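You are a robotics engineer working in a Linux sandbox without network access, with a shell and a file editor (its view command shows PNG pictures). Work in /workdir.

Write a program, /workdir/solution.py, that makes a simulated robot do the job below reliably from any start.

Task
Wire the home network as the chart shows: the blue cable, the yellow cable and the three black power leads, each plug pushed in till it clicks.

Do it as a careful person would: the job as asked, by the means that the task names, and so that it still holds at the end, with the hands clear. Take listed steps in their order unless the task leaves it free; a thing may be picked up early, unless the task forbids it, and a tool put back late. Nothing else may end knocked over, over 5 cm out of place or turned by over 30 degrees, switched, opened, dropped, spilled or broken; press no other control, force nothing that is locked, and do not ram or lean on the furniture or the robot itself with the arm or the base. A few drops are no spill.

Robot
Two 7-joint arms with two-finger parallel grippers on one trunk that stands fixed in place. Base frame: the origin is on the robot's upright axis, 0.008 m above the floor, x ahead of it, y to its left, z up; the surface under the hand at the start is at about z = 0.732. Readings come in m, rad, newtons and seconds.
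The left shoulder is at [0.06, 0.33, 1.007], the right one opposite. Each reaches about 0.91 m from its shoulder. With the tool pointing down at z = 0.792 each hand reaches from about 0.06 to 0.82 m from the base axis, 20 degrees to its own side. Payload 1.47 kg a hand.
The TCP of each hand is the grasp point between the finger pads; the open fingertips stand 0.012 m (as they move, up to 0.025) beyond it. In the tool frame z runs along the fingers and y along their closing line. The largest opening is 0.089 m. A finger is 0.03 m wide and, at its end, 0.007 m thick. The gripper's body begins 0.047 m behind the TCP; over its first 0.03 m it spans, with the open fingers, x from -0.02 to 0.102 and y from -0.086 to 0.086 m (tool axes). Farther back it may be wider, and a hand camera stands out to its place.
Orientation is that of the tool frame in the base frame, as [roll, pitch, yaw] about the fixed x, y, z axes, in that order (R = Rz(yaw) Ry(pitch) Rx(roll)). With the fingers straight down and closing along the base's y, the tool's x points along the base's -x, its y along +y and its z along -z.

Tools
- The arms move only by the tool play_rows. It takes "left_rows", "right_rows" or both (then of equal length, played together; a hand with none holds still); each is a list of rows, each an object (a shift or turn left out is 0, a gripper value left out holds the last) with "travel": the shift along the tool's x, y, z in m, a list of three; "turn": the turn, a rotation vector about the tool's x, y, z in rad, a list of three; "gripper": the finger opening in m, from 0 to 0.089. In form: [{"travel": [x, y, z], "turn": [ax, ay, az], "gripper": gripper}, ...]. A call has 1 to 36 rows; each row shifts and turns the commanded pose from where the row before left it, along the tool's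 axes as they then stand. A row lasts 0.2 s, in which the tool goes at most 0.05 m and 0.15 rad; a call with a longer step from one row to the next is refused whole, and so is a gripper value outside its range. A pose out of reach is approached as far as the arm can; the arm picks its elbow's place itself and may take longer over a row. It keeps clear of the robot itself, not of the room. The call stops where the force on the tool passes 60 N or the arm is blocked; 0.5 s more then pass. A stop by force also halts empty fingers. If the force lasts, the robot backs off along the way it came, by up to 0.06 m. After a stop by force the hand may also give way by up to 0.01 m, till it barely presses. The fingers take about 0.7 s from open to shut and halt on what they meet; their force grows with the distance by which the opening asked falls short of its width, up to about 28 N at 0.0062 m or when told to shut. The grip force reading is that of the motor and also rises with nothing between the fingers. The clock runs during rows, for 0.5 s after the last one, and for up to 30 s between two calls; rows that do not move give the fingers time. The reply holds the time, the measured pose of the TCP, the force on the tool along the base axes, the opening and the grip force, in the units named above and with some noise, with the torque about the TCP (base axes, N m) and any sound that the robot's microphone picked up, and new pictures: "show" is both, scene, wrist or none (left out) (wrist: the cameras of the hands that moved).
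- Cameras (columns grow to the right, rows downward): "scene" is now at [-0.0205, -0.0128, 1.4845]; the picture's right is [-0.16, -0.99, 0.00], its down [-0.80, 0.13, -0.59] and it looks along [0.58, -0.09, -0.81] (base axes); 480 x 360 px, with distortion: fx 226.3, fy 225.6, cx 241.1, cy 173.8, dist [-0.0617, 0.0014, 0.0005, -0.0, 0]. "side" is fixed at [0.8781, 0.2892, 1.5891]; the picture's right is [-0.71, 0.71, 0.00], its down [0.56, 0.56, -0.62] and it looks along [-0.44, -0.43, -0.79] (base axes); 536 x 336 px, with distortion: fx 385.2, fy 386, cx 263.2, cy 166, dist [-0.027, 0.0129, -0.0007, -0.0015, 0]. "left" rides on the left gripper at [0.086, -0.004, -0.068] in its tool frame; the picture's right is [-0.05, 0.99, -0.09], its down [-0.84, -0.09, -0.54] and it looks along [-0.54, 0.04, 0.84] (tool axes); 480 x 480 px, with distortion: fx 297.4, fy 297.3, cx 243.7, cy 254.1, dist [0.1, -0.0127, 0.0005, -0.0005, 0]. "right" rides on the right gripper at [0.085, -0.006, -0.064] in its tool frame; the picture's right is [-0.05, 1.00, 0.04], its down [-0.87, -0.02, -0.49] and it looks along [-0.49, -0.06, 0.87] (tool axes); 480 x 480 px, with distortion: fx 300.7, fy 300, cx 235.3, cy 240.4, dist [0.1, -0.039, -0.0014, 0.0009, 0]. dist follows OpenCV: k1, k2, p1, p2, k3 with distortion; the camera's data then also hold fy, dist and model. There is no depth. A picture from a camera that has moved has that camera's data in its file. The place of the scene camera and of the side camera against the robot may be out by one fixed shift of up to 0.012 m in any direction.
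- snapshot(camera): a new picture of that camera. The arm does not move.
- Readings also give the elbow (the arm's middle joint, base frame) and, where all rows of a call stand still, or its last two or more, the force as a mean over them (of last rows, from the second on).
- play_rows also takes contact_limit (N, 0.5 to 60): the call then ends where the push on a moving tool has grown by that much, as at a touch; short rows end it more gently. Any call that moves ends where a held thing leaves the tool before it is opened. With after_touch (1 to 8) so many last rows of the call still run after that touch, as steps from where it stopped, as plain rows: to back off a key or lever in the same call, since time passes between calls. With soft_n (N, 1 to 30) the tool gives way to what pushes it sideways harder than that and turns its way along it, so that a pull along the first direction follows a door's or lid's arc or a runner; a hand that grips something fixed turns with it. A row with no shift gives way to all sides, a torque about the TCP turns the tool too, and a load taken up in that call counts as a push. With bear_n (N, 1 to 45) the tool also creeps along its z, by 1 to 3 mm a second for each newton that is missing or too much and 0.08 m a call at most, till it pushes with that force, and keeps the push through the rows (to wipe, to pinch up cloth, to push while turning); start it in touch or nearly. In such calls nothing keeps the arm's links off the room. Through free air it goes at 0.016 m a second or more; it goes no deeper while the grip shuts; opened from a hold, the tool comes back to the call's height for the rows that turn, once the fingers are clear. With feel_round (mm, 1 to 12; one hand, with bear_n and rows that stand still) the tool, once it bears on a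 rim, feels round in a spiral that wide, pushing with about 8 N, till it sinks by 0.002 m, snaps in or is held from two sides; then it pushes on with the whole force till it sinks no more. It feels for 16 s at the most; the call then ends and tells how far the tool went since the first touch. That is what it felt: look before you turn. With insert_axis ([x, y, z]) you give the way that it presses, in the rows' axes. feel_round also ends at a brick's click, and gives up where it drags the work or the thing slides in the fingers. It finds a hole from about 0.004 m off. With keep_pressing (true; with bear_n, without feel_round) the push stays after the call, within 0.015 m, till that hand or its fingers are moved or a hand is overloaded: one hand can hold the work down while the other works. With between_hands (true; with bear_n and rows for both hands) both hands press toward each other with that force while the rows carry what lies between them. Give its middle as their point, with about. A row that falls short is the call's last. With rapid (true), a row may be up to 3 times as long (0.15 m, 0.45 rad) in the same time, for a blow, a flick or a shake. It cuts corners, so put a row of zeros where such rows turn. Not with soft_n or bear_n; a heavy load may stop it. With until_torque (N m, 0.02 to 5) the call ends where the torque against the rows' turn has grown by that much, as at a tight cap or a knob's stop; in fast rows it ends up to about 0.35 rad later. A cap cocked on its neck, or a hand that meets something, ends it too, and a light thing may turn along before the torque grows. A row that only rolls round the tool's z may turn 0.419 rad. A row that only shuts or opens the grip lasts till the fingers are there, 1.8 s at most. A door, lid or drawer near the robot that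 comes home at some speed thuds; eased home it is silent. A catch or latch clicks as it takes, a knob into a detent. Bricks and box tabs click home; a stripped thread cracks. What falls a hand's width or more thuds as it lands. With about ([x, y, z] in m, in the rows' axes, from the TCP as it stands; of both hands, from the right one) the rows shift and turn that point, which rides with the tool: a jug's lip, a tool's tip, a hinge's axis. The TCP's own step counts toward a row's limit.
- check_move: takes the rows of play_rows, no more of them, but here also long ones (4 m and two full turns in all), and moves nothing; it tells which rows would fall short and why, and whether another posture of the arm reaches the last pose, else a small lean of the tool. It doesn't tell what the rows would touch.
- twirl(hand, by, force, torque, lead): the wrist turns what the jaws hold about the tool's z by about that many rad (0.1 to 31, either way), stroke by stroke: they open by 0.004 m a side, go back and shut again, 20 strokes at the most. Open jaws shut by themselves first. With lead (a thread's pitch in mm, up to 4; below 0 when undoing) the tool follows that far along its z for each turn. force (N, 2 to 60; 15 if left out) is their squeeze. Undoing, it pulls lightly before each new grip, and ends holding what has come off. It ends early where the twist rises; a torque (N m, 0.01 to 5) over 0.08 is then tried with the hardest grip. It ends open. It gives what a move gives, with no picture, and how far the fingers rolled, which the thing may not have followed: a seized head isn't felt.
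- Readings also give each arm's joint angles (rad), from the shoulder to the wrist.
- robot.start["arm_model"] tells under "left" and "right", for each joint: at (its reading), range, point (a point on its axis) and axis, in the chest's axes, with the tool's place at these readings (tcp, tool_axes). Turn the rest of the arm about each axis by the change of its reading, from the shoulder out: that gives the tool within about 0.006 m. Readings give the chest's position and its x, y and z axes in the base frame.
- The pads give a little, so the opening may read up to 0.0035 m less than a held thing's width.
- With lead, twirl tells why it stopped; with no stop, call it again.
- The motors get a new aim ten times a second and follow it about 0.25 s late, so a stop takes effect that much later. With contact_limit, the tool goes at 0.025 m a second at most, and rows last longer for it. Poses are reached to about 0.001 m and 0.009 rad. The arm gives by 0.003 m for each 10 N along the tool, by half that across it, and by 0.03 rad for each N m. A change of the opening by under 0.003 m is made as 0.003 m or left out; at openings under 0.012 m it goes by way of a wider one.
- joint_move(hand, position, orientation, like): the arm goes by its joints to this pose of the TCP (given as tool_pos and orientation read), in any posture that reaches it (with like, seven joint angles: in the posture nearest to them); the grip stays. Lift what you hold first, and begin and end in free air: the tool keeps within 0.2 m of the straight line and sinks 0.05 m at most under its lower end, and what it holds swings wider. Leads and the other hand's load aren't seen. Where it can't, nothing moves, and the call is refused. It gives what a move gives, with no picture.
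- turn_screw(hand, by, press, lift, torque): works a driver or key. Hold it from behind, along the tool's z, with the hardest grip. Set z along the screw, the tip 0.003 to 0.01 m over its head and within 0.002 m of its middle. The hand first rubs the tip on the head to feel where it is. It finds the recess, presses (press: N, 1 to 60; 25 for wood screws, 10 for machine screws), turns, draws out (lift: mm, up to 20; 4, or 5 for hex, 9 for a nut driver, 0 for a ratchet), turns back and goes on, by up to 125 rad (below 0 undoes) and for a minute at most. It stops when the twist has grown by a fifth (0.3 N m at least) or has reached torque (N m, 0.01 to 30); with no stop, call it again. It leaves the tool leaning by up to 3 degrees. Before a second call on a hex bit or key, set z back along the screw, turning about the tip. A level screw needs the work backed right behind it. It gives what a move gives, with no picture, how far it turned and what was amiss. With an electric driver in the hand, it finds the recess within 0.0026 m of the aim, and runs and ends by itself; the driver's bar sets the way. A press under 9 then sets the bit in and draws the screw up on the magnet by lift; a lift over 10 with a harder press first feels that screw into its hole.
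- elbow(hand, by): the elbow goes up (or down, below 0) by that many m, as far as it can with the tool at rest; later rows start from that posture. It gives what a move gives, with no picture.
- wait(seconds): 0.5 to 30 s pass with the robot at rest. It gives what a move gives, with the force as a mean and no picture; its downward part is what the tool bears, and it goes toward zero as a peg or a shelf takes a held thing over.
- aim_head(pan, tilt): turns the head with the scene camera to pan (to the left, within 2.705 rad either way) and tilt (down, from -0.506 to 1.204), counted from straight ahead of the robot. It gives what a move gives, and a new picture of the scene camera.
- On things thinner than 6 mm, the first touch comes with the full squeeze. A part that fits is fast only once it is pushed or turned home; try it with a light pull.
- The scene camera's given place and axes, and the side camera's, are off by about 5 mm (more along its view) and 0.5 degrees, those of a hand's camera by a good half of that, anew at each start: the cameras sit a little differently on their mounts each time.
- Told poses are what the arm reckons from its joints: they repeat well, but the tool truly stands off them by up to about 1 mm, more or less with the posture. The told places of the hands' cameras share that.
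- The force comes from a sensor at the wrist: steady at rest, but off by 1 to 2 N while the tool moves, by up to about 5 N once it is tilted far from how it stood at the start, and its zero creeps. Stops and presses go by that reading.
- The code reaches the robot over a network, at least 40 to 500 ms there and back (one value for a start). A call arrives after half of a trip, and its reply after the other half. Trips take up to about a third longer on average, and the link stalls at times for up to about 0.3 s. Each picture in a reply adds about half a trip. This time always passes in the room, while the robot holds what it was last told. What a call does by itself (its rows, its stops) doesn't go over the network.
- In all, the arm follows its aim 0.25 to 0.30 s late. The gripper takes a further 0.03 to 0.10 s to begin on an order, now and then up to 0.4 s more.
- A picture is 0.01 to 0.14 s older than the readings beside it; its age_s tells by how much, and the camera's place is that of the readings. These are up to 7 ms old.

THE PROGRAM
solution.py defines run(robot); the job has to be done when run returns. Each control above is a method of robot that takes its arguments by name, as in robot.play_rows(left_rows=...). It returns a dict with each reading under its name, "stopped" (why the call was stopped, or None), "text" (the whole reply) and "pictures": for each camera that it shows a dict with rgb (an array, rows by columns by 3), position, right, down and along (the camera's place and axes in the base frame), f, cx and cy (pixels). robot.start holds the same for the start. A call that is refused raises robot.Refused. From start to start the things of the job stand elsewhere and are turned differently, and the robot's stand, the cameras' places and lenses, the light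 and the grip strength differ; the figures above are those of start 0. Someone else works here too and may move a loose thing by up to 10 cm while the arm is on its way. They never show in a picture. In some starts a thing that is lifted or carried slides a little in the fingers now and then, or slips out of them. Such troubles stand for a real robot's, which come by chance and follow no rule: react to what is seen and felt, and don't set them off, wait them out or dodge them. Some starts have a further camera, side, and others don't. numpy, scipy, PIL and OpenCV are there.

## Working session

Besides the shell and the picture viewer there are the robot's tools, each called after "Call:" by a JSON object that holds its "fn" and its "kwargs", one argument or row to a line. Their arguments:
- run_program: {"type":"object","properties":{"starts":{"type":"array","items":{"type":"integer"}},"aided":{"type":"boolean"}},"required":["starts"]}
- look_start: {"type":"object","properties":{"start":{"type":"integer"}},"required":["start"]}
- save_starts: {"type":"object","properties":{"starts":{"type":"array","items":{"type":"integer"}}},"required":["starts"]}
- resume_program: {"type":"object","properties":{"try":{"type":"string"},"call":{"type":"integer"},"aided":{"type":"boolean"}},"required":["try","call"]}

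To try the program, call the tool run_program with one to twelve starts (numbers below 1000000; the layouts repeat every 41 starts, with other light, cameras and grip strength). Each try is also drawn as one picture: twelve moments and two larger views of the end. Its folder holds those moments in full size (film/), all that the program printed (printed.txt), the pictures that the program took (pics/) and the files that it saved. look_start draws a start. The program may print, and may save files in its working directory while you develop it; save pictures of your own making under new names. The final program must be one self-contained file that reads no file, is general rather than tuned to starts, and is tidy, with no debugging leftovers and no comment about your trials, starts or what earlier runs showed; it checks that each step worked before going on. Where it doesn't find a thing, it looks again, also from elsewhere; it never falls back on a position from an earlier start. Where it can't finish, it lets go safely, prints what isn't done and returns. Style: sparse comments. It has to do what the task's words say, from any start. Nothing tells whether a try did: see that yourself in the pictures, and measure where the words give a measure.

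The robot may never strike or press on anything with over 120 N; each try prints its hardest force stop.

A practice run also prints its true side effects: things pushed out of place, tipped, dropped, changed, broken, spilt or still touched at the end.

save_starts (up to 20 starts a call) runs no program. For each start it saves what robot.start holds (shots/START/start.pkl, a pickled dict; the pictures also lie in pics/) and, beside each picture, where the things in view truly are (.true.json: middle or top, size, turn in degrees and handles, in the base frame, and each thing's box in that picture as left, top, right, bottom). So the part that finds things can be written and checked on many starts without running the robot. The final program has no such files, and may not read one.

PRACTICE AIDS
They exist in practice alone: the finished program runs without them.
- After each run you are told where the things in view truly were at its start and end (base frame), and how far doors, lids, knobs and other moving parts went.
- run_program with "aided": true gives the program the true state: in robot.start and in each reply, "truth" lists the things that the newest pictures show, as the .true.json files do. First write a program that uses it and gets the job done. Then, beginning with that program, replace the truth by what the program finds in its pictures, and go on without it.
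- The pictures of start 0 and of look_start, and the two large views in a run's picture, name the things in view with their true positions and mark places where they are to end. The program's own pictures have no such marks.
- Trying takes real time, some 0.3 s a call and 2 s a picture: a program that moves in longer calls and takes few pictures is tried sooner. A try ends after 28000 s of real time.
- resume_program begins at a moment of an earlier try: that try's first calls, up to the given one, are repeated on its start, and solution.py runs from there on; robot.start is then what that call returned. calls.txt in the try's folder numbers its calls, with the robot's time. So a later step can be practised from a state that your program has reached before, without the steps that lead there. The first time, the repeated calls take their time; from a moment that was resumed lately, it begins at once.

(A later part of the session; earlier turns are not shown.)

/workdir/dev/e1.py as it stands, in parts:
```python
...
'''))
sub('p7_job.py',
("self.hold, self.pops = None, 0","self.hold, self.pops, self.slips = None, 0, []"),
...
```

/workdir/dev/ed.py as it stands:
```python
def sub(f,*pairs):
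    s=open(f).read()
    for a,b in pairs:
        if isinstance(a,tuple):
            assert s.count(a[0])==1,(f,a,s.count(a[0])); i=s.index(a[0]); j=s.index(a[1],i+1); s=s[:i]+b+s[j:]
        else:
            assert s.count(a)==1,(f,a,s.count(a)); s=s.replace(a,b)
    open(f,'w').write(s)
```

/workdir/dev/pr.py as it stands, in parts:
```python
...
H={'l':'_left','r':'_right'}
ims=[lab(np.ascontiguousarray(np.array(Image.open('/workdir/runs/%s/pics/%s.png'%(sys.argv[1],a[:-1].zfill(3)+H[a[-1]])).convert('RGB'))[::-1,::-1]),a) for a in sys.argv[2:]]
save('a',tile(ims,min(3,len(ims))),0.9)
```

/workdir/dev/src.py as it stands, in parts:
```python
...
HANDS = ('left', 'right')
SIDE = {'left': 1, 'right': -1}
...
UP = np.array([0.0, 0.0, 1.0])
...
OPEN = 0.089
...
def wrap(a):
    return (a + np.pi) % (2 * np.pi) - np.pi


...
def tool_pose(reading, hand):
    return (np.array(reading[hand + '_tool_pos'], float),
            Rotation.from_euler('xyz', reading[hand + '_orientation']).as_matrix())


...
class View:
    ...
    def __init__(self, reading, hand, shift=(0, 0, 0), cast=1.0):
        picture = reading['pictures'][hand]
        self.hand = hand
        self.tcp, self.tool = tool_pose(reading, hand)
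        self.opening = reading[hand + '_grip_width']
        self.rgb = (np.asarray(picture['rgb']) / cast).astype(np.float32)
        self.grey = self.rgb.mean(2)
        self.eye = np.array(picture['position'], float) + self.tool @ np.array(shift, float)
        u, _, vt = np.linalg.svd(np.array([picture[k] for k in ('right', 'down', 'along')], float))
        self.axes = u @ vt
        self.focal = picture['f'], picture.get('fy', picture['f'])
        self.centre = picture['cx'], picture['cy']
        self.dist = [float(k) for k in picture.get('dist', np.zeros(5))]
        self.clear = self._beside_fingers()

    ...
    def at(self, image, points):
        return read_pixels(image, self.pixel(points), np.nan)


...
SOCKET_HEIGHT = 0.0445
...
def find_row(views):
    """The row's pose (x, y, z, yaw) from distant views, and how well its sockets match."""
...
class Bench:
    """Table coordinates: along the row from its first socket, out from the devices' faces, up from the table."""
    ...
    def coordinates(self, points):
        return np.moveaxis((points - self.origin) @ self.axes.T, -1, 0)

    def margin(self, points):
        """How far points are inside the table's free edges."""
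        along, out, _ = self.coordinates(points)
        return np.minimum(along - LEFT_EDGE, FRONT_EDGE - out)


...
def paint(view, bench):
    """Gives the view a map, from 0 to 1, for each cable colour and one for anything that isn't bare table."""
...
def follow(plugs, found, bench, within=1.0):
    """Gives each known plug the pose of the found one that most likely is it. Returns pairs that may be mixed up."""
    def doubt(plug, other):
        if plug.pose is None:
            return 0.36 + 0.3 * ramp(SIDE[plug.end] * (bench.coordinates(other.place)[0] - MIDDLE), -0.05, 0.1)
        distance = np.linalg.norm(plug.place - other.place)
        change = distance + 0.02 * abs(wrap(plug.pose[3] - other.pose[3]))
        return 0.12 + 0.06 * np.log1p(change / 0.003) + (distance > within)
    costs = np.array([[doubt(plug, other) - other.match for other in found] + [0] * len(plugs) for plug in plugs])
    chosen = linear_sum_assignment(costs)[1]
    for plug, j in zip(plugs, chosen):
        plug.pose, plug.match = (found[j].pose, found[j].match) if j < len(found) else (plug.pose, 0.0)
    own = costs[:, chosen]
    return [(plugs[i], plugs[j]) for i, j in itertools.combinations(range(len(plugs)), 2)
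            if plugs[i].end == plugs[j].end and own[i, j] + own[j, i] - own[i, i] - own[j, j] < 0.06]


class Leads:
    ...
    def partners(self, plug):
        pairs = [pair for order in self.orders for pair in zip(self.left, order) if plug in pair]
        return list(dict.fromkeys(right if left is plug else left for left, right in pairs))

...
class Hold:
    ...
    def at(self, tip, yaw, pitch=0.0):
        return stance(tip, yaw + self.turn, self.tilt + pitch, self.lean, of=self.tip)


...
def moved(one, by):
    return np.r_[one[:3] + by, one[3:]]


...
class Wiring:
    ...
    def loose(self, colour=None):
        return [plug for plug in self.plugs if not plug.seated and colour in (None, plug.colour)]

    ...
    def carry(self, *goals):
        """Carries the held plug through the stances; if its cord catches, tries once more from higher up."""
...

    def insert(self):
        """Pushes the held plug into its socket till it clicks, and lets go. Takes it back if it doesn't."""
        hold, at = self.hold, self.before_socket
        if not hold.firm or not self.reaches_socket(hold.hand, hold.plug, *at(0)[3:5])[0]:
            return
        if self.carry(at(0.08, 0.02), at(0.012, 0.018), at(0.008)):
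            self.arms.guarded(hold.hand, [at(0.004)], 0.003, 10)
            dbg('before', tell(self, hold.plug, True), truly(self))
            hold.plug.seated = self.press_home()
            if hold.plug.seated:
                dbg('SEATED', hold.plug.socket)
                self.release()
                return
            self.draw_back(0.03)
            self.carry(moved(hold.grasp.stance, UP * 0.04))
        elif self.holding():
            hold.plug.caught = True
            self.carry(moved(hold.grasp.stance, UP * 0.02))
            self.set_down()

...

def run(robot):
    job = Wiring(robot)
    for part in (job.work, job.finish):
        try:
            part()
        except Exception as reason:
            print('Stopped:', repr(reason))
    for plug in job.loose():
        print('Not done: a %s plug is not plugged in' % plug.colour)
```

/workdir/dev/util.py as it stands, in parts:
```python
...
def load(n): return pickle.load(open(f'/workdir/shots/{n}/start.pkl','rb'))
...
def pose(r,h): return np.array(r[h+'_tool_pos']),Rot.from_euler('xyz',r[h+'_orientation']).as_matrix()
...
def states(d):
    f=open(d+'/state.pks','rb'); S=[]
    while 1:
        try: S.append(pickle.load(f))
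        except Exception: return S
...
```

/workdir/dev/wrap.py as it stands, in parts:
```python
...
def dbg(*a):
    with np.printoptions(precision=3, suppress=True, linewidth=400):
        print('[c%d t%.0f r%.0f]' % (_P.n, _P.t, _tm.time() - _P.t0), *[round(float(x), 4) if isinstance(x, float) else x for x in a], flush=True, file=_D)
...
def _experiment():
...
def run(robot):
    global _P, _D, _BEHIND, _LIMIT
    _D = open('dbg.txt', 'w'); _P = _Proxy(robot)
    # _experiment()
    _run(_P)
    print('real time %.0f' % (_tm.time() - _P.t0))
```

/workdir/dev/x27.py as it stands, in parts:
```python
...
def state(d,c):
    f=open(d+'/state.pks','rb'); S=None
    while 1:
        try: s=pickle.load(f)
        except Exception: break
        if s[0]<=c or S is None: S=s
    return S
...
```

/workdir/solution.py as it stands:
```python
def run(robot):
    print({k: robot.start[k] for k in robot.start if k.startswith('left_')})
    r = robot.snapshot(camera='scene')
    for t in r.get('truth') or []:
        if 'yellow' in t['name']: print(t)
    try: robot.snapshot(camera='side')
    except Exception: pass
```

Call:
{"fn": "resume_program", "kwargs": {
  "try": "032_start1352",
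  "call": 255,
  "aided": true
}}

```text
start 1352: the program ran to its end; ended at 601 s after 2 calls; force stops 0; side effects: net lead yellow a is still touched; picture: runs/034_start1352/film.png
truly, at the start (base frame, m): blue network cable middle [0.329, -0.107, 0.753]; blue network plug middle [0.272, 0.189, 0.755], turned 18.0 degrees; blue network plug middle [0.323, -0.406, 0.755], turned 166.0 degrees; yellow network cable middle [0.303, 0.092, 0.755]; yellow network plug middle [0.308, 0.278, 0.76], turned 39.0 degrees; yellow network plug middle [0.257, -0.122, 0.755], turned 170.0 degrees; black power lead middle [0.333, 0.017, 0.752]; black power plug middle [0.402, 0.289, 0.754], turned -12.0 degrees; black power plug middle [0.259, -0.252, 0.754], turned 153.0 degrees; black power lead middle [0.352, 0.096, 0.751]; black power plug middle [0.376, 0.373, 0.754], turned 2.0 degrees; black power plug middle [0.402, -0.173, 0.754], turned -156.0 degrees; black power lead middle [0.48, -0.028, 0.751]; black power plug middle [0.52, 0.243, 0.754], turned -11.0 degrees; black power plug middle [0.489, -0.277, 0.754], turned -137.0 degrees; wiring chart middle [0.798, -0.115, 0.89], turned -92.0 degrees
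truly, at the end (base frame, m): blue network cable middle [0.39, -0.088, 0.752]; blue network plug middle [0.449, 0.206, 0.755], turned 6.0 degrees; blue network plug middle [0.315, -0.38, 0.755], turned 171.0 degrees; yellow network cable middle [0.377, 0.163, 0.758]; yellow network plug middle [0.548, 0.226, 0.792], turned -95.0 degrees; yellow network plug middle [0.252, -0.004, 0.755], turned 154.0 degrees; black power lead middle [0.346, -0.069, 0.757]; black power plug middle [0.539, 0.0, 0.792], turned -96.0 degrees; black power plug middle [0.251, -0.297, 0.754], turned 140.0 degrees; black power lead middle [0.465, 0.065, 0.767]; black power plug middle [0.566, 0.283, 0.792], turned -95.0 degrees; black power plug middle [0.531, -0.094, 0.792], turned -95.0 degrees; black power lead middle [0.398, -0.244, 0.758]; black power plug middle [0.523, -0.19, 0.792], turned -96.0 degrees; black power plug middle [0.451, -0.455, 0.754], turned -129.0 degrees; wiring chart middle [0.798, -0.115, 0.89], turned -92.0 degrees
{'left_tool_pos': [0.5309, 0.2272, 0.806], 'left_orientation': [-3.14, 0.49, 3.047], 'left_contact_force': [-1.4, 0.5, 0.1], 'left_ft_torque': [-0.07, -0.14, -0.07], 'left_grip_width': 0.0152, 'left_grasp_force': 20.6, 'left_joint angles': [-2.55, -0.222, 2.677, 2.56, -0.564, -0.129, -2.498], 'left_elbow': [0.165, 0.2881, 1.2832]}
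{'name': 'yellow network cable', 'centre': [0.377, 0.163, 0.758], 'corners': [[0.262, 0.017, 0.755], [0.262, 0.017, 0.755], [0.525, 0.228, 0.789], [0.472, 0.24, 0.756]], 'top_z': 0.789}
{'name': 'yellow network plug', 'centre': [0.548, 0.225, 0.792], 'size': [0.015, 0.013, 0.05], 'yaw': -95.0, 'tilt': 97, 'foot_top_z': [0.783, 0.801]}
{'name': 'yellow network plug', 'centre': [0.252, -0.004, 0.755], 'size': [0.015, 0.013, 0.05], 'yaw': 154.0, 'tilt': 90, 'foot_top_z': [0.748, 0.761]}
```

Call:
{"fn": "resume_program", "kwargs": {
  "try": "032_start1352",
  "call": 263,
  "aided": true
}}

```text
start 1352: the program ran to its end; ended at 640 s after 2 calls; force stops 0; side effects: net lead yellow a is still touched; picture: runs/035_start1352/film.png
truly, at the start (base frame, m): blue network cable middle [0.329, -0.107, 0.753]; blue network plug middle [0.272, 0.189, 0.755], turned 18.0 degrees; blue network plug middle [0.323, -0.406, 0.755], turned 166.0 degrees; yellow network cable middle [0.303, 0.092, 0.755]; yellow network plug middle [0.308, 0.278, 0.76], turned 39.0 degrees; yellow network plug middle [0.257, -0.122, 0.755], turned 170.0 degrees; black power lead middle [0.333, 0.017, 0.752]; black power plug middle [0.402, 0.289, 0.754], turned -12.0 degrees; black power plug middle [0.259, -0.252, 0.754], turned 153.0 degrees; black power lead middle [0.352, 0.096, 0.751]; black power plug middle [0.376, 0.373, 0.754], turned 2.0 degrees; black power plug middle [0.402, -0.173, 0.754], turned -156.0 degrees; black power lead middle [0.48, -0.028, 0.751]; black power plug middle [0.52, 0.243, 0.754], turned -11.0 degrees; black power plug middle [0.489, -0.277, 0.754], turned -137.0 degrees; wiring chart middle [0.798, -0.115, 0.89], turned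 -92.0 degrees
truly, at the end (base frame, m): blue network cable middle [0.39, -0.088, 0.752]; blue network plug middle [0.449, 0.206, 0.755], turned 6.0 degrees; blue network plug middle [0.315, -0.38, 0.755], turned 171.0 degrees; yellow network cable middle [0.254, 0.222, 0.69]; yellow network plug middle [0.346, 0.311, 0.779], turned 14.0 degrees; black power lead middle [0.346, -0.069, 0.757]; black power plug middle [0.539, 0.0, 0.792], turned -96.0 degrees; black power plug middle [0.251, -0.297, 0.754], turned 140.0 degrees; black power lead middle [0.465, 0.065, 0.767]; black power plug middle [0.566, 0.283, 0.792], turned -95.0 degrees; black power lead middle [0.398, -0.244, 0.758]; black power plug middle [0.523, -0.19, 0.792], turned -96.0 degrees; black power plug middle [0.451, -0.455, 0.754], turned -129.0 degrees
{'left_tool_pos': [0.3479, 0.3039, 0.7904], 'left_orientation': [-3.14, 0.471, -1.33], 'left_contact_force': [-0.5, 0.3, -0.3], 'left_ft_torque': [-0.04, -0.04, -0.04], 'left_grip_width': 0.0148, 'left_grasp_force': 20.6, 'left_joint angles': [-2.196, 0.042, 2.524, 2.669, -0.564, 0.859, -0.55], 'left_elbow': [0.103, 0.3231, 1.3022]}
{'name': 'yellow network cable', 'centre': [0.254, 0.222, 0.69], 'corners': [[0.198, 0.199, 0.528], [0.198, 0.199, 0.522], [0.357, 0.253, 0.778], [0.351, 0.289, 0.778]], 'top_z': 0.778}
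{'name': 'yellow network plug', 'centre': [0.346, 0.311, 0.779], 'size': [0.015, 0.013, 0.05], 'yaw': 14.0, 'tilt': 91, 'foot_top_z': [0.772, 0.786]}
{'name': 'yellow network plug', 'centre': [0.197, 0.199, 0.499], 'size': [0.015, 0.013, 0.05], 'yaw': 151.0, 'tilt': 2, 'foot_top_z': [0.474, 0.524]}
```

```bash
cd /workdir/dev; cp final_031.py ../solution.py; cat > rp.py <<'E'
# readings rebuilt from the pictures of a log-less run
import json, pickle, numpy as np
from PIL import Image
from scipy.spatial.transform import Rotation
import src; from src import *
src.dbg=lambda *a: None
src.tell=lambda *a: None
def cam(p):
    u,_,vt=np.linalg.svd(np.array([p[k] for k in('right','down','along')],float)); return np.array(p['position']),(u@vt).T
class Replay:
    def __init__(s,run):
        s.d='/workdir/runs/'+run; s.start=pickle.load(open('/workdir/shots/%s/start.pkl'%run.split('start')[1],'rb'))
        class R: start=s.start
        s.job=Wiring(R)
    def reading(s,n,h,width=OPEN):
        p=json.load(open('%s/pics/%03d_%s.json'%(s.d,n,h))); p['rgb']=np.array(Image.open('%s/pics/%03d_%s.png'%(s.d,n,h)).convert('RGB'))
        o0,C0=cam(s.start['pictures'][h]); t0,T0=tool_pose(s.start,h); o,C=cam(p); Q=C@C0.T
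        return {'pictures':{h:p},h+'_tool_pos':o+Q@(t0-o0),h+'_orientation':Rotation.from_matrix(Q@T0).as_euler('xyz'),h+'_grip_width':width}
    def view(s,n,h): return s.job.arms.view(h,s.reading(n,h))
    def bench(s,n=4):
        row,m=find_row([s.view(n,h) for h in HANDS]); s.job.bench=Bench(row,row[2]-SOCKET_HEIGHT); return m
    def survey(s,ns):
        it=iter(ns); j=s.job
        def look(goals):
            n=next(it,None)
            return [] if n is None else [paint(s.view(n,h),j.bench) for h in goals]
        j.look=look; j.arms.ease=lambda h:None; j.survey()
    def tell(s,p):
        a=s.job.bench.coordinates(p.place)*1000
        return '%d(%d,%d,%d m%.2f)'%(s.job.plugs.index(p),a[0],a[1],np.degrees(wrap(p.pose[3]-s.job.bench.yaw)),p.match)
E
cat > /tmp/r.py <<'E'
from rp import *
r=Replay('032_start1570'); print(r.bench())
for ns in ((17,19,20,21),(60,61,62,64),(90,92,93,94),(116,118,119,120)):
    r.survey(ns); print(ns[0],[r.tell(p) for p in r.job.plugs[:6]],[[r.job.plugs.index(p) for p in o[:3]] for o in r.job.leads.orders])
E
PYTHONPATH=.:$PYTHONPATH python3 /tmp/r.py
```

```text
0.7343993920546311
17 ['0(-62,164,106 m0.83)', '1(659,173,-85 m0.71)', '2(180,145,83 m0.78)', '3(473,9,-66 m0.69)', '4(33,117,98 m0.72)', '5(576,12,-73 m0.60)'] [[3, 1, 5]]
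60 ['0(-63,164,102 m0.78)', '1(659,173,-85 m0.72)', '2(179,144,83 m0.80)', '3(473,9,-62 m0.72)', '4(61,109,98 m0.68)', '5(605,98,-66 m0.65)'] [[3, 1, 5]]
90 ['0(227,191,147 m0.56)', '1(660,173,-88 m0.73)', '2(183,153,57 m0.54)', '3(455,53,-21 m0.75)', '4(44,150,79 m0.76)', '5(643,103,-178 m0.48)'] [[3, 1, 5], [5, 1, 3]]
116 ['0(228,193,151 m0.50)', '1(660,173,-88 m0.74)', '2(182,152,57 m0.55)', '3(178,177,91 m0.50)', '4(43,151,79 m0.72)', '5(648,98,-100 m0.53)'] [[5, 1, 3]]
```

```bash
cd /workdir/dev; cat > x43.py <<'E'
from util import *
from src import *
import itertools
runs=[d for d in sorted(glob.glob('/workdir/runs/0[2-3][0-9]_*')) if os.path.exists(d+'/state.pks') and int(d.split('/')[-1][:3])>=20]
ev=[];n=0
for d in runs:
    S=states(d)
    if len(S)<6: continue
    n+=1
    for a,b in zip(S,S[1:]):
        A,B=a[-1],b[-1]
        def ch(i,j):
            p,q=A[i]['pose'],B[j]['pose']
            held=(A[i]['tries'],A[i]['shifts'])!=(B[i]['tries'],B[i]['shifts'])
            if held:
                if i==j: return 0.012
                p=B[i]['pose']
            return np.linalg.norm(p[:3]-q[:3])+.02*abs(wrap(p[3]-q[3]))
        for i,j in itertools.combinations(range(6),2):
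            if (i-j)%2 or any(X[k]['seated'] or X[k]['pose'] is None for X in (A,B) for k in (i,j)): continue
            f=lambda c:1+c/.003
            r=f(ch(i,j))*f(ch(j,i))/f(ch(i,i))/f(ch(j,j))
            if r<14: ev.append((r,d.split('/')[-1],b[0],i,j,[round(ch(*k)*1000) for k in((i,i),(j,j),(i,j),(j,i))],round(B[i]['match'],2),round(B[j]['match'],2),sum(p['seated'] for p in B[:6])))
print(n,'runs')
for t in (2.72,4,5,7.4,10,14): print(t,sum(e[0]<t for e in ev),len({e[1] for e in ev if e[0]<t}))
for e in sorted(ev):
    if 2.72<e[0]<10: print('%.1f'%e[0],*e[1:])
E
python3 x43.py; grep -h " pinch " ../runs/0[23]*/dbg.txt | awk '{print $5}' | sort | uniq -c | tr '\n' ' '; grep -c " tug " ../runs/0[23]*/dbg.txt | grep -v ":0" | wc -l
```

```text
81 runs
2.72 6 5
4 7 5
5 9 6
7.4 17 11
10 25 17
14 48 28
3.6 022_start121 149 2 4 [81, 33, 71, 142] 0.88 0.74 1
4.4 026_start72 235 1 5 [25, 48, 103, 56] 0.82 0.82 4
4.9 025_start91 57 1 3 [12, 58, 51, 80] 0.74 0.74 0
5.2 022_start121 149 0 2 [182, 81, 257, 308] 0.47 0.88 1
5.5 025_start91 57 0 2 [34, 61, 102, 121] 0.83 0.73 0
6.7 021_start121 132 1 5 [2, 91, 63, 41] 0.72 0.9 1
6.7 022_start121 127 3 5 [8, 60, 55, 76] 0.88 0.63 0
6.7 025_start73 69 2 4 [2, 41, 31, 43] 0.81 0.82 0
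6.9 026_start68 83 2 4 [26, 69, 86, 158] 0.93 0.73 1
7.0 030_start539 217 1 3 [36, 10, 57, 56] 0.85 0.87 3
7.2 024_start50 50 1 5 [12, 55, 76, 76] 0.74 0.87 0
7.4 021_start106 288 1 3 [114, 25, 106, 220] 0.75 0.82 4
8.1 022_start118 78 0 2 [60, 1, 46, 39] 0.87 0.9 1
8.2 025_start50 51 1 3 [12, 58, 89, 78] 0.81 0.86 0
8.2 024_start70 92 0 2 [61, 5, 71, 54] 0.86 0.81 0
8.9 021_start113 135 3 5 [13, 50, 89, 82] 0.83 0.79 3
9.0 021_start109 52 0 2 [2, 56, 56, 41] 0.81 0.7 0
9.0 024_start70 50 3 5 [81, 5, 108, 53] 0.65 0.69 0
9.1 030_start539 127 1 3 [14, 23, 52, 72] 0.9 0.82 2
     11 0.0       1 0.0022       2 0.0027       1 0.0029       2 0.0032       1 0.0036       1 0.0037       6 0.0039       4 0.004       4 0.0041       6 0.0043       6 0.0044       4 0.0045       1 0.0046 61
```

```bash
cd /workdir/dev; cat > /tmp/e.py <<'E'
from ed import sub
sub('p4_plugs.py',("own[i, i] - own[j, j] < 0.06]","own[i, i] - own[j, j] < 0.12]"))
sub('p7_job.py',('''    def insert(self):
''','''    def way_back(self):
        """Where a plug goes if it doesn't go in: to where it lay, unless its cord may shove the far end overboard."""
        hold, bench, side = self.hold, self.bench, SIDE[self.hold.plug.end]
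        far = self.leads.partners(hold.plug)[0]
        if far.colour == 'black' or far.seated or far.match and bench.margin(far.place) > 0.1:
            return moved(hold.grasp.stance, UP * 0.04)
        may_turn = hold.hand == hold.plug.end and abs(hold.turn) < 1
        dbg('AWAY', may_turn)
        return hold.at(self.sockets[hold.plug.socket] + 0.1 * (bench.out - side * bench.along),
                       bench.yaw + side * may_turn)

    def insert(self):
'''),('''            self.carry(moved(hold.grasp.stance, UP * 0.04))
        elif''','''            self.carry(self.way_back())
        elif'''))
sub('wrap.py',("def run(robot):\n","""def _refuse_first():
    press, done = Wiring.press_home, {}
    def press_home(job):
        p = job.hold.plug
        if p.colour != 'black' and len(job.loose(p.colour)) == 2 and done.get(p, 0) < 2:
            done[p] = done.get(p, 0) + 1; dbg('FORCEDFAIL'); return False
        return press(job)
    Wiring.press_home = press_home
def run(robot):
"""),("    # _experiment()\n","    _refuse_first()\n"))
E
PYTHONPATH=.:$PYTHONPATH python3 /tmp/e.py; sh build.sh; cat w.sh | head -40; python3 - <<'E'
import sys; sys.path.insert(0,'/workdir/dev')
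from util import *
from src import *
# margins of the far network plugs at the start, per layout
seen_={}
for d in sorted(glob.glob('/workdir/runs/0[23][0-9]_*')):
    if not os.path.exists(d+'/state.pks'): continue
    S=states(d); n=int(d.split('start')[1])%41
    if not S or n in seen_: continue
    b=Bench(S[0][1],S[0][2]); P=S[0][-1]
    if any(P[k]['pose'] is None for k in (7,8)): continue
    seen_[n]=[int(b.margin(P[k]['pose'][:3])*1000) for k in (7,8)]
print(sorted(seen_.items()))
E
```

```text
#!/bin/sh
# w.sh dir from to : one line per step
awk -v a=${2:-0} -v b=${3:-99999} '{c=substr($1,3)+0; if(c>=a && c<=b) print}' /workdir/runs/$1/dbg.txt | python3 -c "
import sys,re
o=''
for l in sys.stdin:
    m=re.match(r'\[c(\d+) t(\d+) r\d+\] (\S+) ?(.*)',l.strip())
    if not m: continue
    c,t,k,r=m.groups(); w=r.split()
    if k in('FETCH','SHIFT'): o+='\nc%s %s %s %s->%s'%(c,k[0],w[0][0],w[1]+')'+('!' if 'ERR' in r else ''),w[w.index('socket')+1])
    elif k=='grasp': o+=' g%s/%s'%(w[-5],w[-3].lstrip('0'))
    elif k=='inspect' and 'ERR' in r: o+=' '+r[r.index('ERR'):r.index(')')]
    elif k=='inspect:': o+=' NONE'
    elif k=='pick' and (float(w[1])>.003 or not -.0009<float(w[3])<.0016): o+=' short%s spare%s'%(w[1],w[3])
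    elif k=='width' and not -.0009<float(w[0])<.0013: o+=' width'+w[0]
    elif k=='END': o+=' END'
    elif k=='push': o+=' %s%s:%.0f'%('p'*w[0].isdigit(),w[0],float(w[2]))
    elif k=='FEEL': o+=' F:'+w[1]
    elif k=='SEATED': o+=' OK'
    elif k=='lay': o+=' lay(%d,%d,%d c%.2f)'%(float(w[1])*1e3,float(w[2])*1e3,float(w[3])*57.3,float(w[5]))
    elif k=='tow' and w[0]=='cord': o+=' tow%s/%s'%(w[3],w[5])
    elif k=='pinch': o+=' pinch'+w[0]
    elif k=='PAIRS': o+=' PAIRS'+w[-1]
    elif k=='HEARD' and 'snap' not in r: o+=' <'+r[:12]+'>'
    elif k=='STOP' and 'sank' not in r and 'snap' not in r: o+=' STOP:'+r[9:50]
    elif k in('SNAG','LOST','MOVED','MIX','UNSEATED','shove','JOINT_MOVE','SHORT','CRASH','haul','SNARED','RESET','UNREACHABLE'): o+=' '+k
print(o)
"
[(1, [103, 234]), (2, [118, 62]), (3, [101, 52]), (4, [80, 57]), (5, [102, 52]), (6, [39, 59]), (7, [138, 54]), (9, [119, 125]), (10, [152, 34]), (11, [114, 43]), (12, [35, 37]), (13, [133, 63]), (14, [90, 77]), (15, [83, 94]), (16, [102, 69]), (17, [53, 93]), (18, [117, 48]), (19, [148, 49]), (20, [147, 58]), (21, [174, 24]), (22, [39, 112]), (23, [147, 26]), (24, [189, 94]), (25, [34, 127]), (26, [59, 6]), (27, [86, 43]), (28, [121, 46]), (29, [62, 46]), (30, [70, 102]), (31, [94, 32]), (32, [90, 66]), (33, [98, 40]), (34, [189, 48]), (35, [145, 23]), (36, [38, 36]), (38, [277, 97]), (39, [130, 26]), (40, [29, 18])]
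```

Call:
{"fn": "run_program", "kwargs": {
  "starts": [1352,1393,1570,703,709,719,763,733,714,723,718,732],
  "aided": true
}}

```text
start 1352: the program ran to its end; ended at 1975 s after 858 calls; force stops 0; side effects: none; picture: runs/036_start1352/film.png
truly, at the start (base frame, m): blue network cable middle [0.329, -0.107, 0.753]; blue network plug middle [0.272, 0.189, 0.755], turned 18.0 degrees; blue network plug middle [0.323, -0.406, 0.755], turned 166.0 degrees; yellow network cable middle [0.303, 0.092, 0.755]; yellow network plug middle [0.308, 0.278, 0.76], turned 39.0 degrees; yellow network plug middle [0.257, -0.122, 0.755], turned 170.0 degrees; black power lead middle [0.333, 0.017, 0.752]; black power plug middle [0.402, 0.289, 0.754], turned -12.0 degrees; black power plug middle [0.259, -0.252, 0.754], turned 153.0 degrees; black power lead middle [0.352, 0.096, 0.751]; black power plug middle [0.376, 0.373, 0.754], turned 2.0 degrees; black power plug middle [0.402, -0.173, 0.754], turned -156.0 degrees; black power lead middle [0.48, -0.028, 0.751]; black power plug middle [0.52, 0.243, 0.754], turned -11.0 degrees; black power plug middle [0.489, -0.277, 0.754], turned -137.0 degrees; wiring chart middle [0.798, -0.115, 0.89], turned -92.0 degrees
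truly, at the end (base frame, m): blue network cable middle [0.428, -0.093, 0.772]; blue network plug middle [0.545, 0.046, 0.792], turned -98.0 degrees; blue network plug middle [0.511, -0.33, 0.792], turned -98.0 degrees; yellow network cable middle [0.448, 0.157, 0.762]; yellow network plug middle [0.397, -0.036, 0.757], turned -118.0 degrees; yellow network plug middle [0.441, 0.336, 0.758], turned 138.0 degrees; black power lead middle [0.402, -0.053, 0.765]; black power plug middle [0.527, -0.142, 0.792], turned -95.0 degrees; black power lead middle [0.463, 0.071, 0.765]; black power plug middle [0.566, 0.283, 0.792], turned -95.0 degrees; black power plug middle [0.531, -0.094, 0.792], turned -95.0 degrees; black power lead middle [0.407, -0.193, 0.766]; black power plug middle [0.522, -0.189, 0.792], turned -97.0 degrees; black power plug middle [0.514, -0.284, 0.792], turned -95.0 degrees
Stopped: Stuck('dev time limit')
Not done: a yellow plug is not plugged in
Not done: a yellow plug is not plugged in
real time 3218

start 1393: the program ran to its end; ended at 2412 s after 977 calls; force stops 0; side effects: none; picture: runs/036_start1393/film.png
truly, at the start (base frame, m): blue network cable middle [0.332, -0.104, 0.754]; blue network plug middle [0.276, 0.191, 0.755], turned 15.0 degrees; blue network plug middle [0.327, -0.403, 0.755], turned 171.0 degrees; yellow network cable middle [0.304, 0.094, 0.756]; yellow network plug middle [0.305, 0.276, 0.76], turned 44.0 degrees; yellow network plug middle [0.258, -0.119, 0.755], turned 170.0 degrees; black power lead middle [0.335, 0.017, 0.752]; black power plug middle [0.402, 0.289, 0.754], turned -12.0 degrees; black power plug middle [0.258, -0.249, 0.754], turned 147.0 degrees; black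 power lead middle [0.35, 0.096, 0.751]; black power plug middle [0.375, 0.372, 0.754], turned -1.0 degrees; black power plug middle [0.402, -0.172, 0.754], turned -160.0 degrees; black power lead middle [0.477, -0.029, 0.751]; black power plug middle [0.52, 0.23, 0.754], turned -28.0 degrees; black power plug middle [0.49, -0.264, 0.754], turned -125.0 degrees
truly, at the end (base frame, m): blue network cable middle [0.402, -0.133, 0.768]; blue network plug middle [0.546, 0.045, 0.792], turned -95.0 degrees; blue network plug middle [0.512, -0.33, 0.792], turned -95.0 degrees; yellow network cable middle [0.323, 0.244, 0.756]; yellow network plug middle [0.479, 0.334, 0.758], turned -72.0 degrees; yellow network plug middle [0.291, 0.059, 0.755], turned -168.0 degrees; black power lead middle [0.411, -0.173, 0.768]; black power plug middle [0.522, -0.19, 0.792], turned -96.0 degrees; black power plug middle [0.514, -0.284, 0.792], turned -96.0 degrees; black power lead middle [0.446, 0.104, 0.764]; black power plug middle [0.566, 0.284, 0.792], turned -98.0 degrees; black power lead middle [0.413, -0.033, 0.764]; black power plug middle [0.54, 0.0, 0.792], turned -96.0 degrees
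Stopped: Stuck('dev time limit')
Not done: a yellow plug is not plugged in
Not done: a yellow plug is not plugged in
real time 3207

start 1570: the program ran to its end; ended at 1074 s after 436 calls; force stops 0; side effects: none; picture: runs/036_start1570/film.png
truly, at the start (base frame, m): blue network cable middle [0.288, -0.104, 0.75]; blue network plug middle [0.271, 0.195, 0.753], turned -16.0 degrees; blue network plug middle [0.387, -0.374, 0.753], turned -134.0 degrees; yellow network cable middle [0.386, -0.038, 0.75]; yellow network plug middle [0.35, 0.171, 0.753], turned 16.0 degrees; yellow network plug middle [0.316, -0.234, 0.753], turned 140.0 degrees; black power lead middle [0.44, -0.1, 0.75]; black power plug middle [0.409, 0.126, 0.753], turned -3.0 degrees; black power plug middle [0.433, -0.355, 0.753], turned -172.0 degrees; black power lead middle [0.461, 0.103, 0.749]; black power plug middle [0.361, 0.366, 0.753], turned 21.0 degrees; black power plug middle [0.579, -0.153, 0.753], turned -148.0 degrees; black power lead middle [0.507, 0.009, 0.749]; black power plug middle [0.42, 0.274, 0.753], turned 18.0 degrees; black power plug middle [0.586, -0.257, 0.753], turned -154.0 degrees
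truly, at the end (base frame, m): blue network cable middle [0.448, -0.129, 0.765]; blue network plug middle [0.55, 0.077, 0.79], turned -85.0 degrees; blue network plug middle [0.592, -0.298, 0.79], turned -84.0 degrees; yellow network cable middle [0.422, 0.192, 0.769]; yellow network plug middle [0.53, 0.255, 0.79], turned -84.0 degrees; yellow network plug middle [0.541, 0.164, 0.79], turned -84.0 degrees; black power lead middle [0.491, -0.146, 0.776]; black power plug middle [0.575, -0.158, 0.791], turned -85.0 degrees; black power plug middle [0.586, -0.253, 0.79], turned -83.0 degrees; black power lead middle [0.433, 0.112, 0.764]; black power plug middle [0.522, 0.314, 0.79], turned -83.0 degrees; black power plug middle [0.565, -0.063, 0.79], turned -84.0 degrees; black power lead middle [0.494, -0.055, 0.762]; black power plug middle [0.554, 0.031, 0.79], turned -84.0 degrees; black power plug middle [0.568, -0.111, 0.79], turned -84.0 degrees
real time 1678

start 703: the program ran to its end; ended at 1243 s after 535 calls; force stops 0; side effects: none; picture: runs/036_start703/film.png
truly, at the start (base frame, m): blue network cable middle [0.319, 0.081, 0.751]; blue network plug middle [0.297, 0.384, 0.755], turned 4.0 degrees; blue network plug middle [0.341, -0.221, 0.755], turned -176.0 degrees; yellow network cable middle [0.252, 0.095, 0.751]; yellow network plug middle [0.347, 0.278, 0.756], turned -41.0 degrees; yellow network plug middle [0.3, -0.093, 0.755], turned -139.0 degrees; black power lead middle [0.497, 0.084, 0.751]; black power plug middle [0.492, 0.366, 0.754], turned 1.0 degrees; black power plug middle [0.503, -0.197, 0.754], turned -179.0 degrees; black power lead middle [0.491, 0.029, 0.752]; black power plug middle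 [0.534, 0.305, 0.754], turned -10.0 degrees; black power plug middle [0.4, -0.226, 0.754], turned 140.0 degrees; black power lead middle [0.455, 0.023, 0.752]; black power plug middle [0.377, 0.288, 0.754], turned 27.0 degrees; black power plug middle [0.543, -0.236, 0.755], turned -158.0 degrees
truly, at the end (base frame, m): blue network cable middle [0.431, -0.065, 0.767]; blue network plug middle [0.549, 0.127, 0.792], turned -88.0 degrees; blue network plug middle [0.564, -0.25, 0.792], turned -88.0 degrees; yellow network cable middle [0.428, 0.249, 0.772]; yellow network plug middle [0.542, 0.306, 0.792], turned -88.0 degrees; yellow network plug middle [0.546, 0.215, 0.793], turned -88.0 degrees; black power lead middle [0.452, 0.163, 0.763]; black power plug middle [0.538, 0.365, 0.792], turned -87.0 degrees; black power plug middle [0.553, -0.013, 0.792], turned -88.0 degrees; black power lead middle [0.478, 0.06, 0.768]; black power plug middle [0.549, 0.081, 0.792], turned -88.0 degrees; black power plug middle [0.555, -0.061, 0.792], turned 150.0 degrees; black power lead middle [0.473, -0.08, 0.77]; black power plug middle [0.557, -0.109, 0.792], turned -88.0 degrees; black power plug middle [0.561, -0.204, 0.792], turned 92.0 degrees
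real time 1955

start 709: the program ran to its end; ended at 1230 s after 456 calls; force stops 0; side effects: none; picture: runs/036_start709/film.png
truly, at the start (base frame, m): blue network cable middle [0.29, -0.104, 0.75]; blue network plug middle [0.271, 0.194, 0.753], turned -16.0 degrees; blue network plug middle [0.389, -0.377, 0.753], turned -137.0 degrees; yellow network cable middle [0.386, -0.038, 0.75]; yellow network plug middle [0.349, 0.172, 0.753], turned 17.0 degrees; yellow network plug middle [0.322, -0.238, 0.753], turned 145.0 degrees; black power lead middle [0.44, -0.099, 0.75]; black power plug middle [0.41, 0.127, 0.753], turned -3.0 degrees; black power plug middle [0.433, -0.355, 0.753], turned -171.0 degrees; black power lead middle [0.461, 0.103, 0.749]; black power plug middle [0.361, 0.366, 0.753], turned 21.0 degrees; black power plug middle [0.577, -0.154, 0.753], turned -149.0 degrees; black power lead middle [0.507, 0.009, 0.749]; black power plug middle [0.42, 0.275, 0.753], turned 18.0 degrees; black power plug middle [0.586, -0.257, 0.753], turned -154.0 degrees
truly, at the end (base frame, m): blue network cable middle [0.447, -0.133, 0.765]; blue network plug middle [0.551, 0.076, 0.79], turned -83.0 degrees; blue network plug middle [0.592, -0.298, 0.79], turned -84.0 degrees; yellow network cable middle [0.422, 0.193, 0.769]; yellow network plug middle [0.531, 0.254, 0.79], turned -84.0 degrees; yellow network plug middle [0.541, 0.164, 0.79], turned -83.0 degrees; black power lead middle [0.465, -0.155, 0.769]; black power plug middle [0.575, -0.158, 0.79], turned -84.0 degrees; black power plug middle [0.586, -0.253, 0.791], turned -84.0 degrees; black power lead middle [0.433, 0.112, 0.764]; black power plug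 middle [0.522, 0.314, 0.791], turned -84.0 degrees; black power plug middle [0.565, -0.063, 0.791], turned -84.0 degrees; black power lead middle [0.493, -0.057, 0.763]; black power plug middle [0.553, 0.031, 0.791], turned -85.0 degrees; black power plug middle [0.569, -0.111, 0.79], turned -84.0 degrees
real time 1792

start 719: the program ran to its end; ended at 1369 s after 510 calls; force stops 0; side effects: none; picture: runs/036_start719/film.png
truly, at the start (base frame, m): blue network cable middle [0.417, -0.032, 0.751]; blue network plug middle [0.477, 0.265, 0.754], turned -11.0 degrees; blue network plug middle [0.358, -0.329, 0.754], turned 169.0 degrees; yellow network cable middle [0.389, 0.031, 0.751]; yellow network plug middle [0.412, 0.248, 0.754], turned -12.0 degrees; yellow network plug middle [0.323, -0.18, 0.754], turned 160.0 degrees; black power lead middle [0.416, -0.138, 0.75]; black power plug middle [0.469, 0.138, 0.754], turned -11.0 degrees; black power plug middle [0.364, -0.414, 0.754], turned 169.0 degrees; black power lead middle [0.544, -0.032, 0.751]; black power plug middle [0.606, 0.21, 0.754], turned 38.0 degrees; black power plug middle [0.455, -0.262, 0.754], turned -157.0 degrees; black power lead middle [0.539, -0.034, 0.75]; black power plug middle [0.581, 0.224, 0.754], turned -34.0 degrees; black power plug middle [0.538, -0.295, 0.754], turned 133.0 degrees
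truly, at the end (base frame, m): blue network cable middle [0.461, -0.162, 0.766]; blue network plug middle [0.606, 0.012, 0.792], turned -96.0 degrees; blue network plug middle [0.567, -0.363, 0.792], turned -96.0 degrees; yellow network cable middle [0.508, 0.127, 0.771]; yellow network plug middle [0.624, 0.19, 0.792], turned -96.0 degrees; yellow network plug middle [0.615, 0.099, 0.792], turned -95.0 degrees; black power lead middle [0.506, -0.22, 0.765]; black power plug middle [0.579, -0.222, 0.792], turned -97.0 degrees; black power plug middle [0.57, -0.317, 0.792], turned -96.0 degrees; black power lead middle [0.501, 0.073, 0.765]; black power plug middle [0.629, 0.249, 0.792], turned -96.0 degrees; black power plug middle [0.59, -0.127, 0.792], turned -96.0 degrees; black power lead middle [0.485, -0.055, 0.769]; black power plug middle [0.599, -0.034, 0.792], turned -96.0 degrees; black power plug middle [0.585, -0.175, 0.792], turned -96.0 degrees
real time 2236

start 763: the program ran to its end; ended at 1435 s after 540 calls; force stops 0; side effects: none; picture: runs/036_start763/film.png
truly, at the start (base frame, m): blue network cable middle [0.414, 0.012, 0.738]; blue network plug middle [0.379, 0.259, 0.739], turned -44.0 degrees; blue network plug middle [0.364, -0.246, 0.738], turned 138.0 degrees; yellow network cable middle [0.335, 0.05, 0.735]; yellow network plug middle [0.293, 0.253, 0.738], turned 35.0 degrees; yellow network plug middle [0.288, -0.162, 0.738], turned 174.0 degrees; black power lead middle [0.462, 0.039, 0.734]; black power plug middle [0.415, 0.303, 0.738], turned 41.0 degrees; black power plug middle [0.48, -0.214, 0.738], turned 180.0 degrees; black power lead middle [0.44, -0.094, 0.735]; black power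 plug middle [0.422, 0.151, 0.738], turned 51.0 degrees; black power plug middle [0.418, -0.348, 0.738], turned 140.0 degrees; black power lead middle [0.497, -0.041, 0.734]; black power plug middle [0.513, 0.235, 0.738], turned -16.0 degrees; black power plug middle [0.56, -0.309, 0.738], turned -167.0 degrees
truly, at the end (base frame, m): blue network cable middle [0.43, -0.151, 0.753]; blue network plug middle [0.547, 0.047, 0.775], turned -88.0 degrees; blue network plug middle [0.56, -0.329, 0.775], turned -88.0 degrees; yellow network cable middle [0.426, 0.176, 0.754]; yellow network plug middle [0.541, 0.226, 0.775], turned -88.0 degrees; yellow network plug middle [0.544, 0.135, 0.776], turned -87.0 degrees; black power lead middle [0.465, 0.069, 0.744]; black power plug middle [0.537, 0.286, 0.775], turned -88.0 degrees; black power plug middle [0.55, -0.093, 0.776], turned -88.0 degrees; black power lead middle [0.424, -0.21, 0.746]; black power plug middle [0.554, -0.189, 0.776], turned -88.0 degrees; black power plug middle [0.557, -0.284, 0.775], turned -170.0 degrees; black power lead middle [0.44, -0.07, 0.75]; black power plug middle [0.552, -0.141, 0.775], turned -88.0 degrees
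real time 2267

start 733: the program ran to its end; ended at 1092 s after 406 calls; force stops 0; side effects: none; picture: runs/036_start733/film.png
truly, at the start (base frame, m): blue network cable middle [0.491, -0.147, 0.754]; blue network plug middle [0.398, 0.133, 0.756], turned 12.0 degrees; blue network plug middle [0.5, -0.437, 0.756], turned 164.0 degrees; yellow network cable middle [0.45, 0.101, 0.756]; yellow network plug middle [0.422, 0.315, 0.757], turned 24.0 degrees; yellow network plug middle [0.417, -0.117, 0.757], turned 169.0 degrees; black power lead middle [0.473, 0.02, 0.752]; black power plug middle [0.475, 0.299, 0.756], turned 0.0 degrees; black power plug middle [0.487, -0.258, 0.756], turned 170.0 degrees; black power lead middle [0.611, -0.083, 0.752]; black power plug middle [0.565, 0.187, 0.756], turned -14.0 degrees; black power plug middle [0.694, -0.35, 0.756], turned -164.0 degrees; black power lead middle [0.572, 0.013, 0.754]; black power plug middle [0.503, 0.265, 0.756], turned 13.0 degrees; black power plug middle [0.617, -0.253, 0.756], turned -152.0 degrees
truly, at the end (base frame, m): blue network cable middle [0.574, -0.13, 0.767]; blue network plug middle [0.668, 0.057, 0.794], turned -86.0 degrees; blue network plug middle [0.694, -0.319, 0.794], turned -87.0 degrees; yellow network cable middle [0.544, 0.177, 0.773]; yellow network plug middle [0.656, 0.235, 0.794], turned -87.0 degrees; yellow network plug middle [0.662, 0.144, 0.794], turned -86.0 degrees; black power lead middle [0.572, 0.073, 0.765]; black power plug middle [0.651, 0.295, 0.794], turned -86.0 degrees; black power plug middle [0.676, -0.083, 0.794], turned -86.0 degrees; black power lead middle [0.595, -0.171, 0.774]; black power plug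 middle [0.682, -0.178, 0.794], turned -87.0 degrees; black power plug middle [0.689, -0.274, 0.794], turned 175.0 degrees; black power lead middle [0.599, -0.047, 0.774]; black power plug middle [0.67, 0.011, 0.794], turned -87.0 degrees; black power plug middle [0.679, -0.131, 0.794], turned -86.0 degrees
real time 1777

start 714: the program ran to its end; ended at 1062 s after 423 calls; force stops 0; side effects: none; picture: runs/036_start714/film.png
truly, at the start (base frame, m): blue network cable middle [0.465, 0.021, 0.737]; blue network plug middle [0.492, 0.323, 0.74], turned -5.0 degrees; blue network plug middle [0.438, -0.281, 0.74], turned 175.0 degrees; yellow network cable middle [0.396, 0.14, 0.737]; yellow network plug middle [0.45, 0.349, 0.74], turned -14.0 degrees; yellow network plug middle [0.411, -0.067, 0.74], turned -154.0 degrees; black power lead middle [0.5, -0.083, 0.736]; black power plug middle [0.493, 0.189, 0.74], turned -6.0 degrees; black power plug middle [0.424, -0.33, 0.74], turned 131.0 degrees; black power lead middle [0.549, 0.012, 0.736]; black power plug middle [0.582, 0.271, 0.74], turned -35.0 degrees; black power plug middle [0.535, -0.253, 0.74], turned 163.0 degrees; black power lead middle [0.573, 0.023, 0.736]; black power plug middle [0.618, 0.255, 0.74], turned -28.0 degrees; black power plug middle [0.56, -0.235, 0.74], turned 165.0 degrees
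truly, at the end (base frame, m): blue network cable middle [0.525, -0.122, 0.752]; blue network plug middle [0.67, 0.045, 0.777], turned -96.0 degrees; blue network plug middle [0.63, -0.33, 0.778], turned -96.0 degrees; yellow network cable middle [0.568, 0.181, 0.757]; yellow network plug middle [0.689, 0.223, 0.778], turned -97.0 degrees; yellow network plug middle [0.68, 0.132, 0.778], turned -96.0 degrees; black power lead middle [0.535, -0.177, 0.753]; black power plug middle [0.643, -0.189, 0.778], turned -97.0 degrees; black power plug middle [0.633, -0.284, 0.778], turned 180.0 degrees; black power lead middle [0.536, -0.012, 0.751]; black power plug middle [0.664, -0.001, 0.778], turned -96.0 degrees; black power plug middle [0.648, -0.142, 0.778], turned -96.0 degrees; black power lead middle [0.572, 0.107, 0.749]; black power plug middle [0.694, 0.283, 0.778], turned -96.0 degrees; black power plug middle [0.653, -0.094, 0.778], turned -96.0 degrees
real time 1761

start 723: the program ran to its end; ended at 1020 s after 421 calls; force stops 0; side effects: none; picture: runs/036_start723/film.png
truly, at the start (base frame, m): blue network cable middle [0.429, -0.125, 0.734]; blue network plug middle [0.38, 0.169, 0.737], turned 8.0 degrees; blue network plug middle [0.48, -0.412, 0.737], turned -150.0 degrees; yellow network cable middle [0.431, 0.075, 0.733]; yellow network plug middle [0.454, 0.296, 0.737], turned -17.0 degrees; yellow network plug middle [0.41, -0.148, 0.737], turned 173.0 degrees; black power lead middle [0.474, 0.067, 0.735]; black power plug middle [0.499, 0.333, 0.736], turned 18.0 degrees; black power plug middle [0.485, -0.173, 0.737], turned 153.0 degrees; black power lead middle [0.541, -0.035, 0.733]; black power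 plug middle [0.562, 0.232, 0.736], turned -37.0 degrees; black power plug middle [0.463, -0.293, 0.736], turned 152.0 degrees; black power lead middle [0.642, -0.14, 0.733]; black power plug middle [0.677, 0.139, 0.736], turned -5.0 degrees; black power plug middle [0.63, -0.421, 0.736], turned 175.0 degrees
truly, at the end (base frame, m): blue network cable middle [0.526, -0.127, 0.749]; blue network plug middle [0.667, 0.054, 0.774], turned -94.0 degrees; blue network plug middle [0.639, -0.322, 0.774], turned -94.0 degrees; yellow network cable middle [0.562, 0.178, 0.754]; yellow network plug middle [0.681, 0.233, 0.774], turned -95.0 degrees; yellow network plug middle [0.674, 0.142, 0.774], turned -94.0 degrees; black power lead middle [0.568, 0.101, 0.748]; black power plug middle [0.684, 0.293, 0.774], turned -94.0 degrees; black power plug middle [0.655, -0.085, 0.774], turned -95.0 degrees; black power lead middle [0.536, -0.009, 0.745]; black power plug middle [0.662, 0.009, 0.774], turned -95.0 degrees; black power plug middle [0.651, -0.133, 0.774], turned -94.0 degrees; black power lead middle [0.552, -0.155, 0.752]; black power plug middle [0.648, -0.181, 0.774], turned -95.0 degrees; black power plug middle [0.641, -0.276, 0.774], turned -28.0 degrees
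real time 1806

start 718: the program ran to its end; ended at 1017 s after 439 calls; force stops 0; side effects: none; picture: runs/036_start718/film.png
truly, at the start (base frame, m): blue network cable middle [0.364, -0.19, 0.743]; blue network plug middle [0.309, 0.105, 0.747], turned 8.0 degrees; blue network plug middle [0.381, -0.488, 0.747], turned 176.0 degrees; yellow network cable middle [0.414, 0.082, 0.743]; yellow network plug middle [0.414, 0.305, 0.747], turned -7.0 degrees; yellow network plug middle [0.432, -0.14, 0.747], turned -177.0 degrees; black power lead middle [0.485, -0.185, 0.743]; black power plug middle [0.444, 0.091, 0.746], turned 1.0 degrees; black power plug middle [0.521, -0.462, 0.746], turned -172.0 degrees; black power lead middle [0.493, -0.067, 0.743]; black power plug middle [0.421, 0.201, 0.746], turned 24.0 degrees; black power plug middle [0.508, -0.343, 0.746], turned -177.0 degrees; black power lead middle [0.454, -0.075, 0.743]; black power plug middle [0.506, 0.201, 0.746], turned -11.0 degrees; black power plug middle [0.4, -0.351, 0.746], turned 169.0 degrees
truly, at the end (base frame, m): blue network cable middle [0.431, -0.171, 0.758]; blue network plug middle [0.573, 0.005, 0.784], turned -95.0 degrees; blue network plug middle [0.54, -0.37, 0.784], turned -95.0 degrees; yellow network cable middle [0.469, 0.142, 0.764]; yellow network plug middle [0.589, 0.184, 0.784], turned -96.0 degrees; yellow network plug middle [0.581, 0.092, 0.784], turned -94.0 degrees; black power lead middle [0.475, -0.232, 0.76]; black power plug middle [0.551, -0.23, 0.785], turned -95.0 degrees; black power plug middle [0.542, -0.325, 0.784], turned -5.0 degrees; black power lead middle [0.471, 0.053, 0.759]; black power plug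 middle [0.593, 0.243, 0.784], turned -95.0 degrees; black power plug middle [0.559, -0.134, 0.784], turned -95.0 degrees; black power lead middle [0.474, -0.107, 0.762]; black power plug middle [0.568, -0.041, 0.784], turned -95.0 degrees; black power plug middle [0.555, -0.182, 0.784], turned -95.0 degrees
real time 1637

start 732: the program ran to its end; ended at 1119 s after 463 calls; force stops 0; side effects: none; picture: runs/036_start732/film.png
truly, at the start (base frame, m): blue network cable middle [0.342, 0.031, 0.738]; blue network plug middle [0.278, 0.326, 0.741], turned 10.0 degrees; blue network plug middle [0.365, -0.268, 0.741], turned 178.0 degrees; yellow network cable middle [0.442, 0.252, 0.739]; yellow network plug middle [0.47, 0.472, 0.741], turned -19.0 degrees; yellow network plug middle [0.421, 0.03, 0.742], turned 169.0 degrees; black power lead middle [0.55, -0.057, 0.737]; black power plug middle [0.518, 0.199, 0.741], turned -14.0 degrees; black power plug middle [0.458, -0.285, 0.741], turned 141.0 degrees; black power lead middle [0.391, 0.135, 0.737]; black power plug middle [0.361, 0.377, 0.741], turned -62.0 degrees; black power plug middle [0.411, -0.119, 0.741], turned 156.0 degrees; black power lead middle [0.506, 0.09, 0.737]; black power plug middle [0.501, 0.338, 0.741], turned 11.0 degrees; black power plug middle [0.482, -0.172, 0.741], turned 169.0 degrees
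truly, at the end (base frame, m): blue network cable middle [0.459, -0.006, 0.753]; blue network plug middle [0.569, 0.192, 0.779], turned -85.0 degrees; blue network plug middle [0.6, -0.184, 0.779], turned -85.0 degrees; yellow network cable middle [0.444, 0.301, 0.758]; yellow network plug middle [0.553, 0.37, 0.779], turned -86.0 degrees; yellow network plug middle [0.561, 0.279, 0.779], turned -85.0 degrees; black power lead middle [0.547, -0.041, 0.757]; black power plug middle [0.587, -0.044, 0.779], turned -85.0 degrees; black power plug middle [0.595, -0.138, 0.779], turned -85.0 degrees; black power lead middle [0.464, 0.231, 0.752]; black power plug middle [0.547, 0.43, 0.779], turned -85.0 degrees; black power plug middle [0.579, 0.052, 0.779], turned -85.0 degrees; black power lead middle [0.508, 0.09, 0.754]; black power plug middle [0.57, 0.146, 0.779], turned -86.0 degrees; black power plug middle [0.583, 0.004, 0.779], turned -85.0 degrees
real time 1859
```

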